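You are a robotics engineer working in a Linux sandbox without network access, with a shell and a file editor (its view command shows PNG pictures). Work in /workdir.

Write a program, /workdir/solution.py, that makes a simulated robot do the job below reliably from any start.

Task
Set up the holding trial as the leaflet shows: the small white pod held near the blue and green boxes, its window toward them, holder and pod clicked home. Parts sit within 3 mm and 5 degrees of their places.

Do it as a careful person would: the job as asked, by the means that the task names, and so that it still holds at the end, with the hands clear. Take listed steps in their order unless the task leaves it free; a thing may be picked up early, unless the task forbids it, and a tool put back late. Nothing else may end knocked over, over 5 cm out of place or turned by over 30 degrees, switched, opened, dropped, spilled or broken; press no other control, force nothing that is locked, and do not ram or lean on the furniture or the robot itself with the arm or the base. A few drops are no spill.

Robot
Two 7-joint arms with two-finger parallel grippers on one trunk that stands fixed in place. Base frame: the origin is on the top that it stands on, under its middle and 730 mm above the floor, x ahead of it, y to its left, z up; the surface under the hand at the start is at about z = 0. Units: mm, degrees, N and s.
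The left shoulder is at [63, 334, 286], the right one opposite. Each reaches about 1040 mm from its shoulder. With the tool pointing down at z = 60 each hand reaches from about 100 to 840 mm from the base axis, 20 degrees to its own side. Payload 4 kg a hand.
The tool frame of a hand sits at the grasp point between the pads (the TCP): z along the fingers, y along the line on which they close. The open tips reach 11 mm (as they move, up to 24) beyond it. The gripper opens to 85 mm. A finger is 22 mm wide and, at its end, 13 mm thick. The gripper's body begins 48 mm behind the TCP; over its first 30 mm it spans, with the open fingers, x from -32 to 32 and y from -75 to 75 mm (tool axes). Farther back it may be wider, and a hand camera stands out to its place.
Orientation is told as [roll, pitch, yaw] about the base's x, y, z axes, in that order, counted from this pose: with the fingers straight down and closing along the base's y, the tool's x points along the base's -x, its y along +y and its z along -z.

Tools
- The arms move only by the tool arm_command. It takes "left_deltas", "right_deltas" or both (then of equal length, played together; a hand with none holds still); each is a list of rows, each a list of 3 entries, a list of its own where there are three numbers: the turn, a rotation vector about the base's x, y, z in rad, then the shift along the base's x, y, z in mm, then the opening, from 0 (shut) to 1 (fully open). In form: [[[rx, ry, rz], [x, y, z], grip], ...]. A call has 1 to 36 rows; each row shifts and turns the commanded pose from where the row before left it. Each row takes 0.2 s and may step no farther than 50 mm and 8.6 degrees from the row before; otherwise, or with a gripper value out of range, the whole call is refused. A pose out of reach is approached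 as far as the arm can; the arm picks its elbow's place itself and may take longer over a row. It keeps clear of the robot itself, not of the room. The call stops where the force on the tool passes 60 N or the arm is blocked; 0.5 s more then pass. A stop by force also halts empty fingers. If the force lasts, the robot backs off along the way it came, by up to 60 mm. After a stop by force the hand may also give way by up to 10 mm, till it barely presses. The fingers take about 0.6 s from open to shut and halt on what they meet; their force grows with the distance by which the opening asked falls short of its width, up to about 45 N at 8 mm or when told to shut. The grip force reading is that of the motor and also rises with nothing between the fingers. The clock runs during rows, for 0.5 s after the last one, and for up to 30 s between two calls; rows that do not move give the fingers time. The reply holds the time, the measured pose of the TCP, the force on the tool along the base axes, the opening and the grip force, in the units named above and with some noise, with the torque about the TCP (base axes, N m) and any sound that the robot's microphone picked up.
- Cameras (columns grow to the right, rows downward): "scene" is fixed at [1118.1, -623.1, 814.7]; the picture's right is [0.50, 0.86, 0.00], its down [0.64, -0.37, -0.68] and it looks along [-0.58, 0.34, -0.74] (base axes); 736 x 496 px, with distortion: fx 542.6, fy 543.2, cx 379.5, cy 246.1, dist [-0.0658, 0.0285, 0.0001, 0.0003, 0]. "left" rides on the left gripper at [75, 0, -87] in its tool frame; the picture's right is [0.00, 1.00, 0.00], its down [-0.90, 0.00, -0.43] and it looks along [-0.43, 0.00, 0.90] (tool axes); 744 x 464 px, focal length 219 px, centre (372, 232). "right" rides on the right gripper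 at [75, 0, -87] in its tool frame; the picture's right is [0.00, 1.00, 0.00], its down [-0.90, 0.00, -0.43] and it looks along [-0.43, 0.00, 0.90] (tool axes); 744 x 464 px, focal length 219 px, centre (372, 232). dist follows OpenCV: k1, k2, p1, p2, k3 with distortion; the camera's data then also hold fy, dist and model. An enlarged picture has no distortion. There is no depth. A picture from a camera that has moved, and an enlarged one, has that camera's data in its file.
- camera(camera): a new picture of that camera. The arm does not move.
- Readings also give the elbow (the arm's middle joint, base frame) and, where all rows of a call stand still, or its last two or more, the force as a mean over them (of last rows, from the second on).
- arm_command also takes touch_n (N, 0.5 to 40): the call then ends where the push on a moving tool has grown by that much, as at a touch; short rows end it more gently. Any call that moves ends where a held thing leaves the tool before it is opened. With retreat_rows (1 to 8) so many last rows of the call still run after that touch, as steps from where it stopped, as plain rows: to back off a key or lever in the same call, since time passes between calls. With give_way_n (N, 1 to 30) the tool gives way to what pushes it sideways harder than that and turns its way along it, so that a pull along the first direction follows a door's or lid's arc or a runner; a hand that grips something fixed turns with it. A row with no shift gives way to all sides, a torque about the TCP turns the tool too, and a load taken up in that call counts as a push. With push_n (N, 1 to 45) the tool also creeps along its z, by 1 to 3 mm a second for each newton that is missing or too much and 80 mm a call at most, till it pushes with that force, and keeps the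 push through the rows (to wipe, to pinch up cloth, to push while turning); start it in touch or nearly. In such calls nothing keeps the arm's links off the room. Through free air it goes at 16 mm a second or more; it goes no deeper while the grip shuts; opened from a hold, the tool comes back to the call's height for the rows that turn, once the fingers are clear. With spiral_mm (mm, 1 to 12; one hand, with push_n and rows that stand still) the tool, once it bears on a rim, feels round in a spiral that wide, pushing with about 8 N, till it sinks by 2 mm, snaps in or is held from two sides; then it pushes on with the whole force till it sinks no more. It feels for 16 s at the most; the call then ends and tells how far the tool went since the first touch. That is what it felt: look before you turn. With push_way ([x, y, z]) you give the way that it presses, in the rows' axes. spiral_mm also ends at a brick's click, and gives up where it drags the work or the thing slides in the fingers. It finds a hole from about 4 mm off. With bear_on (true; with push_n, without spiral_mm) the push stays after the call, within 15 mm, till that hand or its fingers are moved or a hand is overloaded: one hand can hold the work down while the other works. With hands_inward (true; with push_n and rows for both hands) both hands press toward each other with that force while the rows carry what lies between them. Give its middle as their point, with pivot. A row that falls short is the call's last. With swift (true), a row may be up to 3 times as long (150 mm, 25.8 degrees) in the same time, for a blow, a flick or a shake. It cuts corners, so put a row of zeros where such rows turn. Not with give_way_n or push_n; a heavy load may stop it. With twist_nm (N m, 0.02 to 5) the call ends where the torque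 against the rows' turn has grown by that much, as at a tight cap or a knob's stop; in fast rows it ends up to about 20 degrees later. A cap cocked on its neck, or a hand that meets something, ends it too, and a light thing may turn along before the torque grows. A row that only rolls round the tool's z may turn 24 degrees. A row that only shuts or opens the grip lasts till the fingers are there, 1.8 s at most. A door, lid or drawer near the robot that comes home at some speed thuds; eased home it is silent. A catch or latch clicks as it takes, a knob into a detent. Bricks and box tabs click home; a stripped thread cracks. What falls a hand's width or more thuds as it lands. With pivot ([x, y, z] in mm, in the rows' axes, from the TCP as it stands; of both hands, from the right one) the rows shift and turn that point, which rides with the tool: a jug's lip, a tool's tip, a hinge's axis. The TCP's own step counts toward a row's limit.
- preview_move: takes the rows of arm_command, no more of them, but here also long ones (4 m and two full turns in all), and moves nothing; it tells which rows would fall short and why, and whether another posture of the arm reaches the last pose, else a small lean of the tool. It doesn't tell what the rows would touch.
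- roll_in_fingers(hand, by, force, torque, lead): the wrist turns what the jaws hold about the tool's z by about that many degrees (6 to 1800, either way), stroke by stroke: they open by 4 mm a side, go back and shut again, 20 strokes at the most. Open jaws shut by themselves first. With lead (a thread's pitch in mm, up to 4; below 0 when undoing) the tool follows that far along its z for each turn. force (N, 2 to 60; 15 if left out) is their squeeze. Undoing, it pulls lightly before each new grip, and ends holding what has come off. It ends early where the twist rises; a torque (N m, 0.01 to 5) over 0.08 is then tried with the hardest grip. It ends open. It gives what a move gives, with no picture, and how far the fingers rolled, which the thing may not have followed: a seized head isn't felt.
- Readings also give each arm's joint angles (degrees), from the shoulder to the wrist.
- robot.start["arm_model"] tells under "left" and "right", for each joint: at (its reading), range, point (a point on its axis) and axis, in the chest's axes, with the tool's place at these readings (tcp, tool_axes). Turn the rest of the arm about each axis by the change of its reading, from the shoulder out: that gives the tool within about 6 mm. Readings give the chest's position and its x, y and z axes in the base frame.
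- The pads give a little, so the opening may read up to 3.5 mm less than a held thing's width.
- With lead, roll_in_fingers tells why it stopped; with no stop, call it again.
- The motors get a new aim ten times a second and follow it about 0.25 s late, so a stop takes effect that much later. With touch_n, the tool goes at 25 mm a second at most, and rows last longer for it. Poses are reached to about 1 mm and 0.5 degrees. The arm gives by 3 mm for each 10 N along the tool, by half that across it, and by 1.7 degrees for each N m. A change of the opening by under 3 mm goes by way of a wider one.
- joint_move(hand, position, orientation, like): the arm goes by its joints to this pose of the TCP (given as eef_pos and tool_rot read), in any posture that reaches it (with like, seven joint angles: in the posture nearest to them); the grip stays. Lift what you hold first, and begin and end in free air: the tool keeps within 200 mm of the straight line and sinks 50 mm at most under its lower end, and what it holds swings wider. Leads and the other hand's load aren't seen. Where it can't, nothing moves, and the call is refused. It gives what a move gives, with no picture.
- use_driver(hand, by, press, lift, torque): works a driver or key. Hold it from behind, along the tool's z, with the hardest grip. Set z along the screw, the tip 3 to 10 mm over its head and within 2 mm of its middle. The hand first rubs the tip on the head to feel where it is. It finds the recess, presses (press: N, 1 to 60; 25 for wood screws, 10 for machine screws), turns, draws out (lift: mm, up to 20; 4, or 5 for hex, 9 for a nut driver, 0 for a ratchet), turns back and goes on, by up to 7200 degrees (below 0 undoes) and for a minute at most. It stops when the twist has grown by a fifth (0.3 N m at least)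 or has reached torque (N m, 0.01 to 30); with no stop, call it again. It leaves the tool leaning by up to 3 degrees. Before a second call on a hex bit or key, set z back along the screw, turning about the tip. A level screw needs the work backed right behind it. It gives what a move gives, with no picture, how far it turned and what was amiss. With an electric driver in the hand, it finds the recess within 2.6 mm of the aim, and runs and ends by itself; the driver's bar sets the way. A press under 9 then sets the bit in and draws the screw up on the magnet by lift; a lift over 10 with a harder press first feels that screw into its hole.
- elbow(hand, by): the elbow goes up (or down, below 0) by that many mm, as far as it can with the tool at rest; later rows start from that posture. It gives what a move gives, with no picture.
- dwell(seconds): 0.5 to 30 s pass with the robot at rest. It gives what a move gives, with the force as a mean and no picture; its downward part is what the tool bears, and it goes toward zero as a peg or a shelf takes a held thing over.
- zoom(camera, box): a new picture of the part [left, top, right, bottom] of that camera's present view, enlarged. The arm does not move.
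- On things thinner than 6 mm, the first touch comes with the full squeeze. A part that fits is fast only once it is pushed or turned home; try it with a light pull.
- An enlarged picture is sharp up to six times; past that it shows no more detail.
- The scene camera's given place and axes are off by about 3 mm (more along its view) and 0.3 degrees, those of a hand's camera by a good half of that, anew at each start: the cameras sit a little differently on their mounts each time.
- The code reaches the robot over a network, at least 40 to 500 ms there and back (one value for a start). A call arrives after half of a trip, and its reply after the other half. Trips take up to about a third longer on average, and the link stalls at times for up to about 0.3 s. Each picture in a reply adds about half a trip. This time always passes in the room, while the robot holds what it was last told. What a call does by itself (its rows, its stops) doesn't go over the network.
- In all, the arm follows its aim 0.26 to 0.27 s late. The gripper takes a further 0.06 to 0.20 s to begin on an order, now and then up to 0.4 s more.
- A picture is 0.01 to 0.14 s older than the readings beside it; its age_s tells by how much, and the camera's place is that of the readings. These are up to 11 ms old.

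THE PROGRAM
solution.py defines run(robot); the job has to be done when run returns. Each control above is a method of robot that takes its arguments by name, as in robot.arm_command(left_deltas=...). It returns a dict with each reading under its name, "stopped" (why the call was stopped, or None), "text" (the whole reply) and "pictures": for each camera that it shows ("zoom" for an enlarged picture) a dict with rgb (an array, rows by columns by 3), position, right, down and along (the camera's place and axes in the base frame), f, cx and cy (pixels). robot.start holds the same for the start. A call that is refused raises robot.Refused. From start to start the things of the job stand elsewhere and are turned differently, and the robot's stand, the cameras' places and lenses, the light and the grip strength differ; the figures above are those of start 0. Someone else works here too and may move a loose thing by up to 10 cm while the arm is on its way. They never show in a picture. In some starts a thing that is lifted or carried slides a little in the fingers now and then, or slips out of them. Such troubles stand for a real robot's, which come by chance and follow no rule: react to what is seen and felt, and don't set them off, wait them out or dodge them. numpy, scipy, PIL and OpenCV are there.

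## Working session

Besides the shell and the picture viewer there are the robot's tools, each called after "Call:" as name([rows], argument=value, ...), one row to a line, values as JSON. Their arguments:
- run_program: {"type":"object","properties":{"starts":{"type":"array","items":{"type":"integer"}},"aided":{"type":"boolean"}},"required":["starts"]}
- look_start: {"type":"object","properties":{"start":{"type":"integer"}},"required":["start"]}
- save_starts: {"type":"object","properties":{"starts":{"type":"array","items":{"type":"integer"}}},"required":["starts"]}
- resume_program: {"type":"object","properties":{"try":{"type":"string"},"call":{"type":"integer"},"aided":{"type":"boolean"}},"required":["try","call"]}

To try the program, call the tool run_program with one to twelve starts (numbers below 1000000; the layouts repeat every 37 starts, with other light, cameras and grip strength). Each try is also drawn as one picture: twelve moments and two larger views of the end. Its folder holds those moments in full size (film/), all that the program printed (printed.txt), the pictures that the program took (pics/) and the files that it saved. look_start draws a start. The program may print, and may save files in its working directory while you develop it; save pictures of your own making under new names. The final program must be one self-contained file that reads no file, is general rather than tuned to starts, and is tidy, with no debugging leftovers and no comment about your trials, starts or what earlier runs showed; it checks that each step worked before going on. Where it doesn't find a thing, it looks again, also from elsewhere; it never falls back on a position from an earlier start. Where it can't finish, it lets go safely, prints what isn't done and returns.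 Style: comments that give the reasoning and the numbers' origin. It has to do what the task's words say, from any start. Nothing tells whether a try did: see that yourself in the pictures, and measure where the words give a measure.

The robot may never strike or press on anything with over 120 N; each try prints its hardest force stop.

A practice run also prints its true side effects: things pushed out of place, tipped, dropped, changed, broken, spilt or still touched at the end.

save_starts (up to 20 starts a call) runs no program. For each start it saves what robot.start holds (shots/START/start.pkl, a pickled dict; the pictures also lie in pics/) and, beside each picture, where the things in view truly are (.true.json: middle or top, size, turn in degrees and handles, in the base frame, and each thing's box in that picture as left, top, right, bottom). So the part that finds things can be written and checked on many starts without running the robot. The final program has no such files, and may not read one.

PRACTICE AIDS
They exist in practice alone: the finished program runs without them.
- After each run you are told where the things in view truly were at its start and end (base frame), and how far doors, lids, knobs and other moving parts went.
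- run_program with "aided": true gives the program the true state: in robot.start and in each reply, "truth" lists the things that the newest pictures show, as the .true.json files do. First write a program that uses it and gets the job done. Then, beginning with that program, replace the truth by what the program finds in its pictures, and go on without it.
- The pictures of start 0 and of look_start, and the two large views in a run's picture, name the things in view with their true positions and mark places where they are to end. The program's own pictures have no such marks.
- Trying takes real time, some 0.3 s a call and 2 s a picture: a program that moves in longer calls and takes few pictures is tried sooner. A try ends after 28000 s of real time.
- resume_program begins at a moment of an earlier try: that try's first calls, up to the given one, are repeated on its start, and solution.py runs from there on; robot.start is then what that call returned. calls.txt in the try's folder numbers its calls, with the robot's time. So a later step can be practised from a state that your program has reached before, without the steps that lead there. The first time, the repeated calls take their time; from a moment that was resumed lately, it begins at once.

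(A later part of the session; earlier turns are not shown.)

```bash
cd /workdir; ls; wc -l src/*.py; cat src/70_job.py
```

```text
__pycache__
build.sh
dev
f_blue.png
f_green.png
f_green18.png
f_green3.png
f_holder.png
f_holder3.png
f_plate.png
f_pod.png
f_pod18.png
m0.png
m1.png
m2.png
mont.py
pics
runs
shots
show2.py
show_true.py
solution.py
src
src_019
src_020
src_023
src_025
start0
v.png
v2.png
  171 src/10_geometry.py
  210 src/20_shapes.py
  411 src/30_vision.py
   65 src/40_kinematics.py
  329 src/50_planning.py
  157 src/60_arm.py
  477 src/70_job.py
 1820 total
# --------------------------------------------------------------------------------- job

THERE = 0.25  # The least match at which a thing counts as seen.
DECIDED = 60  # The lead in evidence, as mm of edge, that settles which way round a part is.
PROVEN = 240  # More evidence than chance edges give, such as the table's or a shadow's.
SEATED = (2.4, 3.5)  # mm and degrees: inside the task's 3 and 5 by more than a fit errs.
JUST_SEATED = (3.0, 4.5)
MOST_STEPS, MOST_SETBACKS, MOST_DEAD_ENDS = 120, 20, 3  # A smooth run takes ten steps.

# Rounds of overview poses: the bearing from the arm's column, the distance from it, and the
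# way that the picture's top points (0 is outward). The fingers hide its lower half, and
# turned sideways it spans the whole reach.
OVERVIEWS = [[(-45, 400, 90), (-10, 400, 90), (15, 400, -90), (50, 400, -90)],
             [(65, 330, 75), (30, 300, 0), (-15, 330, 0), (-30, 480, -90), (-70, 330, 90)],
             [(-30, 500, 90), (0, 520, -60), (30, 450, 120), (50, 330, 90)]]


def around(shape, pose, margin):
    """The corners of a thing's box, widened by the margin."""
    return apply(pose, corners(widened(shape.bounds, margin)))


class Job:
    """The steps of the job, each of which checks its result or raises a Setback."""

    def __init__(self, robot):
        self.arm = Arm(robot)
        self.room = Room(self.arm.model)
        self.poses = self.room.poses
        self.leads = {}  # For each thing, other poses at which the overview may have seen it.
        self.falls = {}  # Where the hand was when it lost a part that is still to be picked up.
        self.doubted = {PLATE, *PARTS}  # Things that need a close look before they are relied on.
        self.clicked = set()
        self.seatings = dict.fromkeys(PARTS, 0)
        self.inspected = False  # Whether all has been looked over since the last grip.
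        # The part in the hand, its pose in the tool frame, and its width between the fingers.
        self.held, self.hold, self.span = None, None, None

    # Getting about

    def travel(self, goal, opening=WIDEST):
        """Takes the empty hand to the goal; the fingers take the opening once they are up."""
        load = [(np.eye(4), gripper_boxes(width)) for width in (self.arm.opening, opening)]
        up, across, down = self.room.route(self.arm.aim, goal, load, HEADROOM)
        self.arm.follow(up)
        self.arm.opening = opening
        self.arm.follow(across)
        self.arm.raise_elbow()
        with contextlib.suppress(Setback):  # It only tidies the posture, with the tool at rest.
            self.arm.take_posture(across[-1])
        if across[-1][2, 3] > goal[2, 3]:
            self.arm.follow(down)

    def carry(self, target):
        """Takes the held part to just over the target, and returns its pose there."""
        heights = np.arange(20, 80, 5)
        poses = moved(target, np.outer(heights, Z))
        clear = self.room.clearance(poses, [(np.eye(4), self.held.boxes)])
        above = poses[np.argmax(clear >= min(14, clear.max()))]
        load = [(np.eye(4), gripper_boxes(self.span)), (self.hold, self.held.boxes)]
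        self.arm.follow(*self.room.low_route(self.arm.aim, above @ inverse(self.hold), load))
        self.arm.raise_elbow()
        return above

    # Looking

    def close_view(self, shape, pose, views):
        """A view of a thing from close by, from another side than the views so far."""
        used = [view.camera for view in views]
        for tool in self.room.viewpoints(shape, pose, self.arm.mount, self.arm.posture, used)[:5]:
            with contextlib.suppress(Setback):
                self.travel(tool)
                return self.arm.look(around(shape, pose, 14))
        raise Setback(f"the {shape.name} can't be seen from close by")

    def overview(self, stage):
        """Looks over the table from high up, and finds all that is not where it was."""
        views = []
        for bearing, distance, heading in OVERVIEWS[stage]:
            eye = self.arm.model.base + turn(Z, bearing) @ (distance, 0, 465)
            tool = frame(turn(Z, bearing + heading) @ DOWNWARD, eye) @ inverse(self.arm.mount)
            with contextlib.suppress(Setback):  # The views overlap, so one may be left out.
                (self.travel if self.poses else self.arm.take_posture)(tool)
                views.append(self.arm.look())
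        if not views:
            raise Setback("the hand can't get up for an overview")
        for shape in ({PLATE, LEAFLET} | self.exposed()) & set(self.poses):
            fit = Fit(shape, self.poses[shape], views, self.room.solids(shape))
            if fit.match < THERE and fit.in_view > 0.3:
                del self.poses[shape]
                self.doubted.add(shape)
        places = self.room.places
        places = places[np.linalg.norm(places - self.arm.model.base, axis=1) < 1000]
        for shape in (PLATE, LEAFLET):
            if shape not in self.poses:
                self.spot(shape, views, places)
        if PLATE not in self.poses:
            return
        self.room.chart(views)
        # Parts are sought where the hand can get at them: ahead of the mast, clear of the robot.
        rooms = np.min([distance_to(places, *solid) for solid in self.room.robot], axis=0)
        table = places[(self.room.inland(places) > -30) & (places[:, 0] > 0) & (rooms > 65)]
        for part in PARTS:
            if part not in self.poses:
                places = table
                if stage > 0 or part in self.falls:
                    places = np.vstack([table, self.room.perches(part)])
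                if part in self.falls:  # Its bounce and someone's shove take it no farther.
                    places = places[np.linalg.norm((places - self.falls[part])[:, :2], axis=1) < 350]
                self.spot(part, views, places)

    def survey(self):
        """Takes overviews till the plate is found, and the leaflet if it is anywhere near."""
        for stage in range(len(OVERVIEWS)):
            self.overview(stage)
            if PLATE in self.poses and LEAFLET in self.poses:
                return
        if PLATE not in self.poses:
            raise DeadEnd("the plate is not to be seen")

    def spot(self, shape, views, places):
        """Searches overviews for a thing. It takes the best fit, and keeps the others as leads."""
        others, count = self.room.solids(), {LEAFLET: 20, POD: 12}.get(shape, 4)
        trials = standing(shape, sightings(shape, views, others, places, count))
        # A part may also have stayed in its seat, or halfway in.
        guesses = [moved(self.room.place(shape), 5 * Z)] if shape in PARTS else []
        found = []
        for fit in search(shape, views, others, trials, count + 4, guesses):
            fresh = all(shape.error(fit.pose, other.pose)[0] > 30 for other in found)
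            if fresh and fit.match > THERE / 2 and fit.in_view > 0.4:
                found.append(fit)
        found.sort(key=lambda fit: fit.match < THERE)
        self.leads[shape] = [fit.pose for fit in found[:3]]
        if found and found[0].match >= THERE:
            self.poses[shape] = self.leads[shape].pop(0)
            self.doubted.add(shape)

    def calibrate(self):
        """Fits the camera's true place on the hand, and the plate's pose, from four sides."""
        views, pose = [], self.poses[PLATE]
        for _ in range(4):
            views.append(self.close_view(PLATE, pose, views))
        others = self.room.solids(PLATE)
        # The plate lies flat on the surface that the base frame starts from.
        heading = np.degrees(np.arctan2(pose[1, 0], pose[0, 0]))
        pose = frame(turn(Z, heading), pose[:3, 3] * (1, 1, 0))
        mount, leeway = self.arm.mount, (0.05, 0.05, 3, 10, 10, 0.1)
        for reaches in (12, 10, 8, 6, 4, 3, 2, 1.2), (3, 2, 1.2, 1.2, 0.8, 0.8):
            pose, correction = refine(PLATE, pose, views, others, reaches, leeway, mount=True)
            mount = mount @ correction
        if min(Fit(PLATE, pose, [view], others).match for view in views) < 2 * THERE:
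            del self.poses[PLATE]
            raise Setback("the plate is not where it seemed to be")
        self.poses[PLATE], self.arm.mount = pose, mount
        self.doubted.discard(PLATE)

    def examine(self, part, pose):
        """The part's exact pose, if it is near this one.

        It is looked at from two sides, and from more till it is clear which way round it is.
        """
        others, seated = self.room.solids(part), self.near_seat(part)
        least = 0 if seated else PROVEN
        views = [self.close_view(part, pose, [])]
        while len(views) < 4:
            views.append(self.close_view(part, pose, views))
            key = apply(pose, part.key_point)
            # A seat hides much of a part but leaves it little play, so that is tried first.
            fits = variants(part, pose, views, others, SNUG) if seated else []
            if not fits or fits[0].match < 1.6 * THERE:
                floors = {0, max(0, round(lowest(pose, part.boxes)))}
                trials = standing(part, [(*key[:2], floor) for floor in floors])
                fits = search(part, views, others, trials, guesses=[pose])
            if fits and THERE / 2 < fits[0].match < 1.6 * THERE:
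                fits = search(part, views, others, leaning(part, key), guesses=[fits[0].pose])
            if not fits or fits[0].match < THERE:
                raise Setback(f"the {part.name} is not there")
            best, pose = fits[0], fits[0].pose
            rivals = [fit.evidence for fit in fits if part.error(fit.pose, pose)[1] > 30]
            if best.in_view > 0.6 and best.evidence > max(max(rivals, default=0) + DECIDED, least):
                break
        afloat = self.room.clearance(pose[None], [(np.eye(4), part.boxes)], part)[0] > 12
        if afloat or best.evidence < least:
            raise Setback(f"what looked like the {part.name} is some other thing")
        return pose

    def find(self, part):
        """Makes sure of the part's pose, with new overviews if it is not where it was."""
        for stage in range(len(OVERVIEWS) + 1):
            while part in self.poses or self.leads.get(part):
                guess = self.poses[part] if part in self.poses else self.leads[part].pop(0)
                with contextlib.suppress(Setback):
                    self.poses[part], self.leads[part] = self.examine(part, guess), []
                    self.doubted.discard(part)
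                    return
                self.poses.pop(part, None)
            if stage < len(OVERVIEWS):
                self.overview(stage)
            if PLATE in self.doubted:
                raise Setback("the plate has moved")
        raise DeadEnd(f"the {part.name} is not to be found")

    def confirm(self, shape, pose):
        """The thing's pose by a picture from where the hand is, if that is close to this one."""
        view, others = self.arm.look(around(shape, pose, 10)), self.room.solids(shape)
        if self.held:
            others.append((self.arm.pose @ self.hold, self.held.boxes))
            if Fit(shape, pose, [view], others).in_view < 0.15:
                return pose  # The held part hides it; then the touch will tell.
        fitted = refine(shape, pose, [view], others, (3, 2, 1.2, 0.8), SNUG)
        if Fit(shape, fitted, [view], others).match < THERE or shape.error(fitted, pose)[0] > 4:
            self.doubted.add(shape)
            raise Setback(f"the {shape.name} is not where it should be")
        return fitted

    def check_grip(self):
        # The pads give, so the opening may read up to 3.5 mm less than the part's width.
        if not -4 < self.arm.width - self.span < 3:
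            raise Setback(f"the {self.held.name} is not squarely between the fingers")

    def measure_hold(self):
        """Fits the held part's pose in the hand."""
        self.check_grip()
        part = self.held
        views = [self.arm.look(around(part, self.arm.pose @ self.hold, 12))]
        tool, others = self.arm.pose, self.room.solids()
        before, closing = tool @ self.hold, abs(self.hold[1, :3]) > 0.9
        loose = np.r_[np.where(closing, 10, 0.4), np.where(closing, 0.5, 10)]
        tries = [(before, [0.4] * 6), (before, loose)]
        tries += [(guess, loose) for guess in slides(part, before, tool, views, others)]
        fits = [Fit(part, refine(part, guess, views, others, (2, 1.2, 0.8, 0.6), leeway),
                    views, others) for guess, leeway in tries]
        fits = [fit for fit in fits if fits_in(part, fit.pose, others, 4)] or fits[:1]
        # Only the edges count here, since the few spots in view say little.
        best = max(fits, key=lambda fit: fit.edge_share / doubt(sum(part.error(fit.pose, before))))
        self.check_grip()
        if best.match < THERE:
            raise Setback(f"the {part.name} can't be made out in the hand")
        self.hold = inverse(tool) @ best.pose

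    # Handling

    def pick(self, part, width, grasp):
        self.room.tried[part].append(grasp)
        self.travel(self.poses[part] @ grasp @ BACK, min(width + PLAY, WIDEST))
        # Someone may have moved it while the arm was on its way.
        self.poses[part] = self.confirm(part, self.poses[part])
        tool = self.poses[part] @ grasp
        self.arm.follow([tool @ BACK])
        if self.arm.feel(tool, 6):
            self.arm.follow([tool @ BACK])
            raise Setback(f"the fingers met something on their way round the {part.name}")
        self.held, self.hold, self.span = part, inverse(grasp), width
        self.inspected = False
        self.arm.open_to(0)
        self.check_grip()
        # The fingers centre the part and square it; the rest is as the hand came to stand.
        off = inverse(tool) @ self.arm.pose
        pivot = turn(Y, np.degrees(turn_between(np.eye(4), off)[1]))
        self.hold = inverse(grasp @ frame(pivot, off[:3, 3] * (1, 0, 1)))
        del self.poses[part]
        self.clicked.discard(part)
        self.arm.snapped = False
        self.arm.follow([moved(self.arm.aim, LIFT * Z)])
        self.falls.pop(part, None)
        self.measure_hold()

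    def can_let_go(self, tool):
        """Whether a planned pose will still do, now that the part has shifted in the fingers."""
        return np.isfinite(self.room.strain(tool[None], self.span, self.held, slack=1)[0])

    def release(self):
        self.poses[self.held] = self.arm.pose @ self.hold
        self.held = None
        self.arm.open_to(self.span + PLAY)
        self.arm.feel(self.arm.aim @ BACK, 10)

    def lower(self):
        """Lowers the held part till it bears on something, and lets go."""
        start, height = self.arm.aim, lowest(self.arm.pose @ self.hold, self.held.boxes)
        if not self.arm.feel(moved(start, -(height + 30) * Z), 3, step=2):
            self.arm.follow([start])
            raise Setback(f"there is nothing under the {self.held.name}")
        self.doubted.add(self.held)
        self.release()

    def set_down(self, target):
        """Puts the held part on the table."""
        self.carry(target)
        with contextlib.suppress(Setback):  # The touch finds the table even if the look fails.
            self.measure_hold()
        tool = target @ inverse(self.hold)
        if self.can_let_go(tool):
            self.arm.follow([moved(tool, 18 * Z)])
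        self.lower()

    def insert(self, target):
        """Seats the held part, lets go and looks whether it sits right."""
        part, parent = self.held, SEATS[self.held][0]
        for _ in range(4):
            above = self.carry(target)
            self.measure_hold()  # It may have slid on the way.
            if parent.error(self.confirm(parent, self.poses[parent]), self.poses[parent])[0] > 2:
                self.doubted.add(parent)
                raise Setback(f"the {parent.name} has moved")
            if not self.can_let_go(target @ inverse(self.hold)):
                raise Setback(f"the {part.name} has slid too far in the fingers")
            self.arm.follow([above @ inverse(self.hold)])
            if self.push_home(target):
                break
            self.arm.follow([moved(self.arm.aim, LIFT * Z)])
        else:
            raise Setback(f"the {part.name} doesn't go into the {parent.name}")
        self.release()
        self.seatings[part] += 1
        if self.arm.snapped:
            self.clicked.add(part)
        self.poses[part] = self.confirm(part, target)

    def push_home(self, target):
        """Lowers the held part into its seat, and tells whether it has got there."""
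        part = self.held

        def height():
            return (self.arm.pose @ self.hold)[2, 3] - target[2, 3]

        self.arm.feel(moved(target, -5 * Z) @ inverse(self.hold), 5, step=1.5)
        # The holes have 0.5 mm of play and no chamfers, less than the arm's own error.
        if height() > DEPTHS[part] - 3:
            self.check_grip()
            self.arm.feel_round()
        self.measure_hold()
        if part not in CLICKING:
            return self.sits(part, self.arm.pose @ self.hold)
        if height() < DEPTHS[part] - 3:
            # A catch holds the part as it leans when it takes, so it is first set straight.
            tool = target @ inverse(self.hold)
            self.arm.follow([moved(tool, max(height(), 0) * Z)])
            self.arm.press(tool)
        return self.arm.snapped

    def free_hand(self):
        """After a setback: sets down what is still held, and draws the hand back."""
        for last_try in (False, False, False, True):
            part = self.held
            if not part:
                return
            self.arm.open_to(0)
            if part in self.poses or self.arm.width < 10:  # It was never lifted, or it has fallen.
                if part not in self.poses:
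                    self.falls[part] = self.arm.pose[:3, 3]
                self.held = None
                self.arm.open_to(max(self.arm.width, self.span) + PLAY)
                self.arm.feel(self.arm.aim @ BACK, 10)
            elif last_try:  # There is no way to the bare table, so it goes on what is below it.
                self.lower()
            else:
                now, self.span = self.arm.pose @ self.hold, self.arm.width
                stops = self.room.stops(part, now)
                plan = self.room.cheapest(part, self.span, inverse(self.hold)[None], [0], stops)
                with contextlib.suppress(Setback):
                    self.set_down(plan[2] if plan else now)

    # The whole

    def sits(self, part, pose):
        """Whether that pose is the part's place, by the plate and by what it sits in."""
        errors = [part.error(pose, self.room.place(part))]
        if part is HOLDER and POD not in self.clicked:
            # Its lean shifts the pod, which has another 0.6 mm of play in the cup.
            distance, angle = POD.error(pose @ frame(place=SEATS[POD][1]), self.room.place(POD))
            errors.append((distance + 0.6, angle))
        # Seating a part over and over has its own risks, so then less of a margin will do.
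        limits = SEATED if self.seatings[part] < 3 else JUST_SEATED
        in_seat = np.less(part.error(pose, self.room.seat(part)), JUST_SEATED).all()
        return in_seat and np.less(errors, limits).all()

    def near_seat(self, part):
        return (part in self.poses and SEATS[part][0] in self.poses
                and np.less(part.error(self.poses[part], self.room.seat(part)), 5).all())

    def exposed(self):
        """The parts with no other in them. One that sits right vouches for the one it hides."""
        return set(PARTS) - {SEATS[part][0] for part in PARTS if self.near_seat(part)}

    def done(self, part):
        parent = SEATS[part][0]
        return (part in self.poses and part not in self.doubted and parent in self.poses
                and (parent is PLATE or self.done(parent))
                and (part in self.clicked or part not in CLICKING)
                and self.sits(part, self.poses[part]))

    def undone(self):
        return [part for part in PARTS if not self.done(part)]

    def move_aside(self, part, waiting=()):
        """Takes the part to a stop. If it is hemmed in, the parts next to it go first."""
        while True:
            pose, waiting = self.poses[part], {part, *waiting}
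            if plan := self.room.transfer(part, grasps_of(part), self.room.stops(part, pose)):
                self.pick(part, *plan[:2])
                self.set_down(plan[2])
                return
            gaps = {other: gap(pose[None], part.boxes, self.poses[other], other.boxes)[0]
                    for other in self.exposed() & set(self.poses) - waiting}
            if min(gaps.values(), default=np.inf) > 60:
                raise DeadEnd(f"the {part.name} can't be gripped where it is")
            neighbour = min(gaps, key=gaps.get)
            self.find(neighbour)
            self.move_aside(neighbour, waiting)
            waiting.add(neighbour)
            self.find(part)

    def step(self, part):
        """Takes the part to its seat or, if no grasp does for both, to a stop on the way."""
        self.find(part)
        if self.undone()[:1] != [part]:
            return  # The search has shown something else amiss, or this part is home after all.
        for other in PARTS:
            # A part that is in this one, or on its seat, has to go first.
            ways = np.array([moved(self.poses[part], 15 * Z), moved(self.room.seat(part), 15 * Z)])
            if other is not part and other in self.poses and other is not SEATS[part][0]:
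                if gap(ways, part.boxes, self.poses[other], other.boxes).min() < 0:
                    self.find(other)
                    self.move_aside(other)
                    return
        if plan := self.room.transfer(part, self.room.seating_grips(part), self.room.seats(part)):
            self.pick(part, *plan[:2])
            self.insert(plan[2])
        else:
            self.move_aside(part)

    def work(self):
        """Goes on till all four parts have been seen home, or too much has gone wrong."""
        lost, setbacks, dead_ends = True, 0, 0
        for _ in range(MOST_STEPS):
            try:
                self.free_hand()
                if lost or PLATE not in self.poses:
                    self.survey()
                    lost = False
                if PLATE in self.doubted:
                    self.calibrate()
                if self.undone():
                    self.step(self.undone()[0])
                elif self.inspected:
                    return
                else:
                    self.doubted |= self.exposed()
                    self.inspected = True
            except DeadEnd as dead_end:
                print("Dead end:", dead_end)
                lost, dead_ends = True, dead_ends + 1
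            except Setback as setback:
                print("Setback:", setback)
                self.doubted |= self.exposed()
                lost, setbacks = True, setbacks + 1
            if setbacks == MOST_SETBACKS or dead_ends == MOST_DEAD_ENDS:
                return

    def withdraw(self):
        """Lets go of what may still be held, and lifts the hand well clear."""
        with contextlib.suppress(Setback):
            self.free_hand()
            load = [(np.eye(4), gripper_boxes(self.arm.opening))]
            self.arm.follow([self.room.raised(self.arm.aim, load, 300)])


def run(robot):
    job = Job(robot)
    try:
        job.arm.make_room()
        job.work()
    finally:
        job.withdraw()
        for part in job.undone():
            print(f"Not done: the {part.name} was not seen home in the {SEATS[part][0].name}.")
```

```bash
cd /workdir; cat src/10_geometry.py src/20_shapes.py
```

```text
"""Set up the holding trial as its leaflet shows.

The green box goes into the plate's pocket, the blue box into the green one's, the holder
into the plate's socket and the pod into the holder's cup. All four end up turned like the
plate, so that the pod's window faces the boxes.

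The right arm does the work. Things are found by fitting their known edges and colours to
pictures. Each part is looked at before it is gripped, in the hand and after it is let go;
a part that lies, or is out of easy reach, is first set down upright on a free spot.

Units are mm, degrees, N and s. A pose is a 4 x 4 matrix in the base frame.
"""
import contextlib
import functools
import itertools
import math
import re

import cv2
import numpy as np
from scipy import ndimage
from scipy.spatial import ConvexHull
from scipy.spatial.transform import Rotation

X, Y, Z = np.eye(3)


class Setback(Exception):
    """A step did not work out; the caller looks again and tries anew."""


class DeadEnd(Setback):
    """A setback in which nothing was touched, and which a new try seldom mends."""


# ---------------------------------------------------------------------------- geometry

def unit(v):
    return v / (np.linalg.norm(v, axis=-1, keepdims=True) + 1e-12)


def turn(axis, degrees):
    """Rotation matrix, or a stack of them for several angles."""
    return Rotation.from_rotvec(np.multiply.outer(np.radians(degrees), axis)).as_matrix()


def frame(rotation=np.eye(3), place=(0, 0, 0)):
    """Pose, or a stack of poses, from rotations and places."""
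    rotation, place = np.asarray(rotation, float), np.asarray(place, float)
    pose = np.zeros(np.broadcast_shapes(rotation.shape[:-2], place.shape[:-1]) + (4, 4))
    pose[..., :3, :3], pose[..., :3, 3], pose[..., 3, 3] = rotation, place, 1
    return pose


def inverse(pose):
    return np.linalg.inv(pose)


def moved(pose, shift):
    """The pose shifted along the base's axes."""
    return frame(place=shift) @ pose


def apply(pose, points):
    points = np.asarray(points, float)
    if points.ndim == 1:
        return pose[..., :3, :3] @ points + pose[..., :3, 3]
    return points @ np.swapaxes(pose[..., :3, :3], -1, -2) + pose[..., None, :3, 3]


def twisted(vector, about=(0, 0, 0)):
    """The small motion (rotation vector in rad, then shift) about a point, as a pose."""
    rotation = Rotation.from_rotvec(vector[..., :3]).as_matrix()
    return frame(rotation, vector[..., 3:] + about - rotation @ np.asarray(about, float))


def turn_between(start, end):
    """Rotation vector (rad, base axes) that turns one pose into the other."""
    change = end[..., :3, :3] @ np.swapaxes(start[..., :3, :3], -1, -2)
    return Rotation.from_matrix(change).as_rotvec()


def angle_between(start, end):
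    return np.degrees(np.linalg.norm(turn_between(start, end), axis=-1))


def line(start, end, step):
    """Poses after start up to end, at most step mm and 7 degrees apart."""
    change = np.r_[turn_between(start, end), end[:3, 3] - start[:3, 3]]
    count = int(np.ceil(max(np.linalg.norm(change[3:]) / step, angle_between(start, end) / 7, 1)))
    return twisted(np.outer(np.arange(1, count + 1) / count, change), start[:3, 3]) @ start


def box(x, y, z):
    """A box as its lowest and highest corner; a single number is a half width."""
    return np.array([(-s, s) if np.isscalar(s) else sorted(s) for s in (x, y, z)], float).T


def corners(solid):
    return np.array(list(itertools.product(*solid.T)))


def hull(boxes):
    """The one box round several, as a set of boxes."""
    return np.array([[boxes[:, 0].min(0), boxes[:, 1].max(0)]])


def lowest(poses, boxes):
    """The height of the boxes' lowest corner at each pose."""
    up, middle, half = poses[..., 2, :3], boxes.mean(1), (boxes[:, 1] - boxes[:, 0]) / 2
    return (up @ middle.T - abs(up) @ half.T).min(-1) + poses[..., 2, 3]


def widened(boxes, margin):
    return boxes + [[-margin], [margin]]


def distance_to(points, pose, boxes):
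    """How far each point is from the nearest of the boxes."""
    own = ((points - pose[:3, 3]) @ pose[:3, :3])[..., None, :]
    return np.linalg.norm(own - np.clip(own, boxes[:, 0], boxes[:, 1]), axis=-1).min(-1)


def pierced(points, eye, boxes):
    """Whether the sight line from each point to the eye passes through one of the boxes."""
    points = np.asarray(points, np.float32)
    way = (eye - points).astype(np.float32)
    way[np.abs(way) < 1e-6] = 1e-6
    hit = np.zeros(points.shape[:-1], bool)
    for low, high in np.asarray(boxes, np.float32):
        a, b = (low - points) / way, (high - points) / way
        near, far = np.minimum(a, b), np.maximum(a, b)
        enter = np.maximum(np.maximum(near[..., 0], near[..., 1]), near[..., 2])
        leave = np.minimum(np.minimum(far[..., 0], far[..., 1]), far[..., 2])
        hit |= (leave > enter) & (leave > 0) & (enter < 1)
    return hit


def hidden(points, eyes, solids):
    """The same for solids, each given as its pose and its boxes."""
    points, eyes = np.broadcast_arrays(points, eyes)
    hit = np.zeros(points.shape[:-1], bool)
    for pose, boxes in solids:
        ends, starts = ((v[~hit] - pose[:3, 3]) @ pose[:3, :3] for v in (points, eyes))
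        behind = pierced(ends, starts, hull(boxes))
        behind[behind] = pierced(ends[behind], starts[behind], boxes)
        hit[~hit] = behind
    return hit


def gap(poses, boxes, other_pose, other_boxes):
    """Least gap between two sets of boxes, for each pose of the first; below 0 if they overlap.

    By the separating axis theorem: it is the widest gap along the 15 axes of a pair.
    """
    own = (inverse(other_pose) @ poses).astype(np.float32)
    sides = np.swapaxes(own[:, :3, :3], 1, 2)
    fixed = np.broadcast_to(np.eye(3, dtype=np.float32), sides.shape)
    crossed = np.cross(sides[:, :, None], fixed[:, None]).reshape(-1, 9, 3)
    crossed[np.linalg.norm(crossed, axis=2) < 1e-3] = Z
    axes = np.concatenate([sides, fixed, unit(crossed)], axis=1)

    def spans(directions, solids):
        low, high = solids.astype(np.float32).transpose(1, 2, 0)
        return directions @ (high + low) / 2, abs(directions) @ (high - low) / 2

    middle, half = spans(axes @ own[:, :3, :3], boxes)
    other_middle, other_half = spans(axes, other_boxes)
    middle = middle + axes @ own[:, :3, 3:]
    apart = abs(middle[..., None] - other_middle[:, :, None]) - half[..., None]
    return (apart - other_half[:, :, None]).max(1).min((1, 2))
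# ------------------------------------------------------------------------------ shapes
# Sizes are measured from enlarged pictures. Each part's frame has its origin in the middle
# of its underside, z up, and x toward the socket's end of the plate when it is in place.

ROUNDING = 0.3  # Edges are rounded by about 1 mm, so they show 0.3 mm inside the sharp box.


def outline(solid, axis, side, skip=0.0):
    """The four edges of one face of a box, each shortened by skip at both ends."""
    a, b = [k for k in range(3) if k != axis]
    edges = []
    for along, across in ((a, b), (b, a)):
        for end in (0, 1):
            edge = solid.copy()
            edge[:, axis], edge[:, across] = solid[side, axis], solid[end, across]
            edge[:, along] += (skip, -skip)
            edges.append(edge)
    return edges


def posts(solid):
    """The four upright edges of a box."""
    return list(corners(solid).reshape(4, 2, 3))


def cage(solid, inset=ROUNDING):
    """All twelve edges of a box."""
    solid = widened(solid, -inset)
    return outline(solid, 2, 0) + outline(solid, 2, 1) + posts(solid)


def hollowed(solid, hole):
    """The floor and the four walls that a hole from above leaves of a box."""
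    pieces = []
    for axis, side in ((2, 0), (0, 0), (0, 1), (1, 0), (1, 1)):
        piece = solid.copy()
        piece[1 - side, axis] = hole[side, axis]
        pieces.append(piece)
    return pieces


def speckles(solid, colour):
    """Four spots of a colour on each face of a box."""
    middle, half = solid.mean(0), (solid[1] - solid[0]) / 2
    return [(middle + half * np.roll((side, a, b), axis), colour)
            for axis in range(3) for side in (-1, 1) for a in (-0.6, 0.6) for b in (-0.6, 0.6)]


def along_edges(edges, spacing):
    """Points on the edges, clear of the corners, and the edges' directions there."""
    points, ways = [], []
    for start, end in np.array(edges, float):
        count = max(1, round(np.linalg.norm(end - start) / spacing))
        shares = 0.08 + 0.84 * (np.arange(count) + 0.5) / count
        points += [start + (end - start) * share for share in shares]
        ways += [unit(end - start)] * count
    return np.array(points), np.array(ways)


UPRIGHT = [np.eye(3)]
LYING = [turn(axis, angle) for axis in (X, Y) for angle in (90, -90)]
ANY_FACE = UPRIGHT + LYING + [turn(X, 180)]
HALF_TURNS = [np.eye(3), turn(Z, 180), turn(X, 180), turn(Y, 180)]


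class Shape:
    """What a thing looks like, and the room it takes.

    boxes: its solid. edges: the lines it shows. spots: points with their colour.
    key: the colour that gives it away and the point where that is. rests: how it can lie.
    alike: turns about its middle after which it looks similar. same: those that change nothing.
    grips: the axes along which the fingers may close, each with the box that they then hold.
    """

    def __init__(self, name, boxes, edges, spots, key, rests=UPRIGHT, alike=UPRIGHT,
                 same=UPRIGHT, grips=()):
        self.name, self.boxes, self.rests, self.grips = name, np.array(boxes), rests, grips
        self.key_colour, self.key_point = key[0], np.array(key[1], float)
        self.bounds = hull(self.boxes)[0]
        self.middle = self.bounds.mean(0)
        self.radius = np.linalg.norm(self.bounds[1] - self.middle)
        self.alike, self.same = (np.array([frame(r, self.middle - r @ self.middle) for r in turns])
                                 for turns in (alike, same))
        self.sparse = along_edges(edges, self.radius / 5)
        self.spacing = min(self.radius / 25, 6)
        self.dense = along_edges(edges, self.spacing)
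        self.spots = np.array([point for point, _ in spots], float)
        self.spot_colours = np.array([colour for _, colour in spots])

    def resting(self, rotations, floor=0.0):
        """Poses with these rotations, the middle over the origin, the lowest corner on a floor."""
        places = -rotations @ self.middle
        places[..., 2] = floor - lowest(frame(rotations), self.boxes)
        return frame(rotations, places)

    def error(self, pose, goal):
        """Distance and angle from a pose to the nearest one that counts as the goal."""
        distance = np.linalg.norm(apply(pose, self.middle) - apply(goal, self.middle))
        return distance, angle_between(pose, goal @ self.same).min()


def plate_shape():
    slab, pocket = box(115, 60, (0, 15.5)), box((-78.6, 6.6), 28.6, (9, 15.5))
    collar, socket = box((44, 88), 22, (15.5, 34)), box((50.5, 81.5), 15.5, (16, 34))
    label = box((-80, 20), (-54, -38), (15.5, 15.5))
    rim = widened(collar, -ROUNDING)
    edges = (outline(slab, 2, 1, skip=8) + outline(pocket, 2, 1) + outline(rim, 2, 1, skip=2)
             + outline(socket, 2, 1) + outline(label, 2, 1))
    spots = [((x, y, 16), "yellow") for x in (-76, -55, -30, -5, 16) for y in (-52, -40)]
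    spots += [((x, y, 16), "dark") for x in (-100, 30, 102) for y in (-45, 0, 45)]
    return Shape("plate", hollowed(slab, pocket) + hollowed(collar, socket), edges, spots,
                 key=("yellow", (-30, -46, 16)))


def green_shape():
    body, pocket = box(42, 28, (0, 42)), box((-13.6, 37.6), 22.6, (34, 42))
    # It is too long to grip end to end, but the pocket's thick wall can be pinched that way.
    wall, solid_end = box((-42, -13.6), 22.6, (34, 42)), box((-42, -13.6), 28, (0, 42))
    return Shape("green box", hollowed(body, pocket), cage(body) + cage(pocket, 0),
                 speckles(body, "green"), key=("green", (0, 0, 21)), rests=ANY_FACE,
                 alike=HALF_TURNS, grips=[(0, wall), (1, body), (2, solid_end)])


def blue_shape():
    body = box(25, 22, (0, 62))
    return Shape("blue box", [body], cage(body), speckles(body, "blue"),
                 key=("blue", (0, 0, 31)), rests=UPRIGHT + LYING[::2], same=HALF_TURNS,
                 grips=[(0, body), (1, body), (2, body)])


def holder_shape():
    foot, stem = box(15, 15, (0, 32)), box(6.5, 6.5, (32, 71))
    cup, well = box(17.5, 22.5, (71, 90)), box(14.4, 19.4, (76, 90))
    tabs = [box((14.4, 18.4), (6 * side, 16 * side), (90, 113)) for side in (1, -1)]
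    edges = cage(foot) + cage(cup) + outline(well, 2, 1) + outline(well, 2, 0)
    spots = speckles(cup, "black")
    for tab in tabs:
        shank = tab - [[0, 0, 0], [0, 0, 6]]  # The last 6 mm taper to an edge at the back.
        edges += posts(shank) + outline(tab, 0, 1)[1:2]
        spots += speckles(shank, "orange")[:8]
    return Shape("holder", [foot, stem] + hollowed(cup, well) + tabs, edges, spots,
                 key=("orange", (16, 0, 101)), rests=UPRIGHT + LYING, alike=HALF_TURNS[:2],
                 grips=[(0, cup), (1, cup)])


def pod_shape():
    body, top = box(14, 19, (0, 57)), box(11.3, 16.3, (57, 60))
    window = box((-14, -14), 12, (31.5, 50))
    spots = [(point, "white") for point, _ in speckles(body, "white")
             if point[0] > -14 or point[2] < 28]
    for y, z in itertools.product((-8, 8), (35, 41, 47)):
        # Where the window would be if the pod were turned, it is white.
        spots += [((-14, y, z), "black"), ((14, y, z), "white"), ((14, y, 60 - z), "white")]
    spots += [((x, y, 60), "white") for x in (-7, 7) for y in (-10, 10)]
    # Only its lower edges are rounded.
    edges = (outline(widened(body, -ROUNDING), 2, 0) + posts(body) + outline(body, 2, 1)
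             + outline(top, 2, 1) + outline(window, 0, 0))
    return Shape("pod", [body, top], edges, spots, key=("pale corner", (0, 0, 30)),
                 rests=ANY_FACE, alike=HALF_TURNS,
                 grips=[(0, body), (1, body), (2, box(11.3, 16.3, (0, 60)))])


def leaflet_shape():
    """A board that leans back at 60 degrees; x runs along its foot and y up its face."""
    board, top_view = box(210, (3, 303), (-4, 0)), box((58, 196), (31, 103), (0, 0))
    rules = [((-202, y, 0), (202, y, 0)) for y in (142, 274)]
    rules += [((x, low, 0), (x, high, 0)) for x, low, high in
              ((-100, 9, 274), (52, 9, 142), (0, 142, 274), (100, 142, 274))]
    drawn = {"green": [(-62, 205), (-38, 208), (-46, 48), (89, 67), (-15, 260)],
             "blue": [(114, 67), (-34, 78), (42, 217), (83, 260)],
             "dark": [(68, 67), (142, 85), (185, 42), (-172, 186), (-72, 36)],
             "white": [(-175, 105), (-70, 115), (125, 19), (120, 290), (-165, 228), (20, 25)]}
    spots = [((x, y, 0), colour) for colour, places in drawn.items() for x, y in places]
    prop = [box(190, (50, 190), (-85, -4)), box(190, (80, 130), (-135, -4))]
    return Shape("leaflet", [board] + prop, outline(board, 2, 1) + outline(top_view, 2, 1) + rules,
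                 spots, key=("green", (-50, 205, 0)), rests=[turn(X, 60)])


PLATE, LEAFLET = plate_shape(), leaflet_shape()
GREEN, BLUE, HOLDER, POD = green_shape(), blue_shape(), holder_shape(), pod_shape()

# The leaflet's steps in their order: what each part goes into, and its origin's place there.
SEATS = {GREEN: (PLATE, (-36, 0, 9)), BLUE: (GREEN, (12, 0, 34)),
         HOLDER: (PLATE, (66, 0, 16)), POD: (HOLDER, (0, 0, 75.7))}
DEPTHS = {GREEN: 6.5, BLUE: 8, HOLDER: 18, POD: 14.3}  # From each seat's rim to its floor.
PARTS = list(SEATS)
CLICKING = (HOLDER, POD)

WIDEST = 85.0


def finger_reach(width):
    """How far the tips stand beyond the TCP; the fingers swing forward as they shut."""
    return 24 - 13 * (width / WIDEST) ** 3


def gripper_boxes(width):
    """The gripper in its tool frame, measured from pictures of it. The pads come first."""
    half, tip = width / 2, finger_reach(width)
    fingers = [(11, half, half + 13, tip - 38, tip),  # pad
               (15, half, half + 33, tip - 60, tip - 38),  # knuckle
               (18, np.clip(half - 1, 0, 28), half + 10, -80, tip - 52),  # inner link
               (14, 55, 75, -105, -37)]  # outer link
    boxes = [box(x, (side * y0, side * y1), (z0, z1))
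             for x, y0, y1, z0, z1 in fingers for side in (1, -1)]
    return np.array(boxes + [box(22, 42, (-105, -56)),  # palm
                             box(46, 46, (-310, -105)),  # body and wrist
                             box((-53, -30), 18, (-122, -84)),  # box opposite the camera
                             box((40, 83), 46, (-166, -137)),  # bracket over the camera
                             box((40, 99), 17, (-124, -85))])  # camera
```

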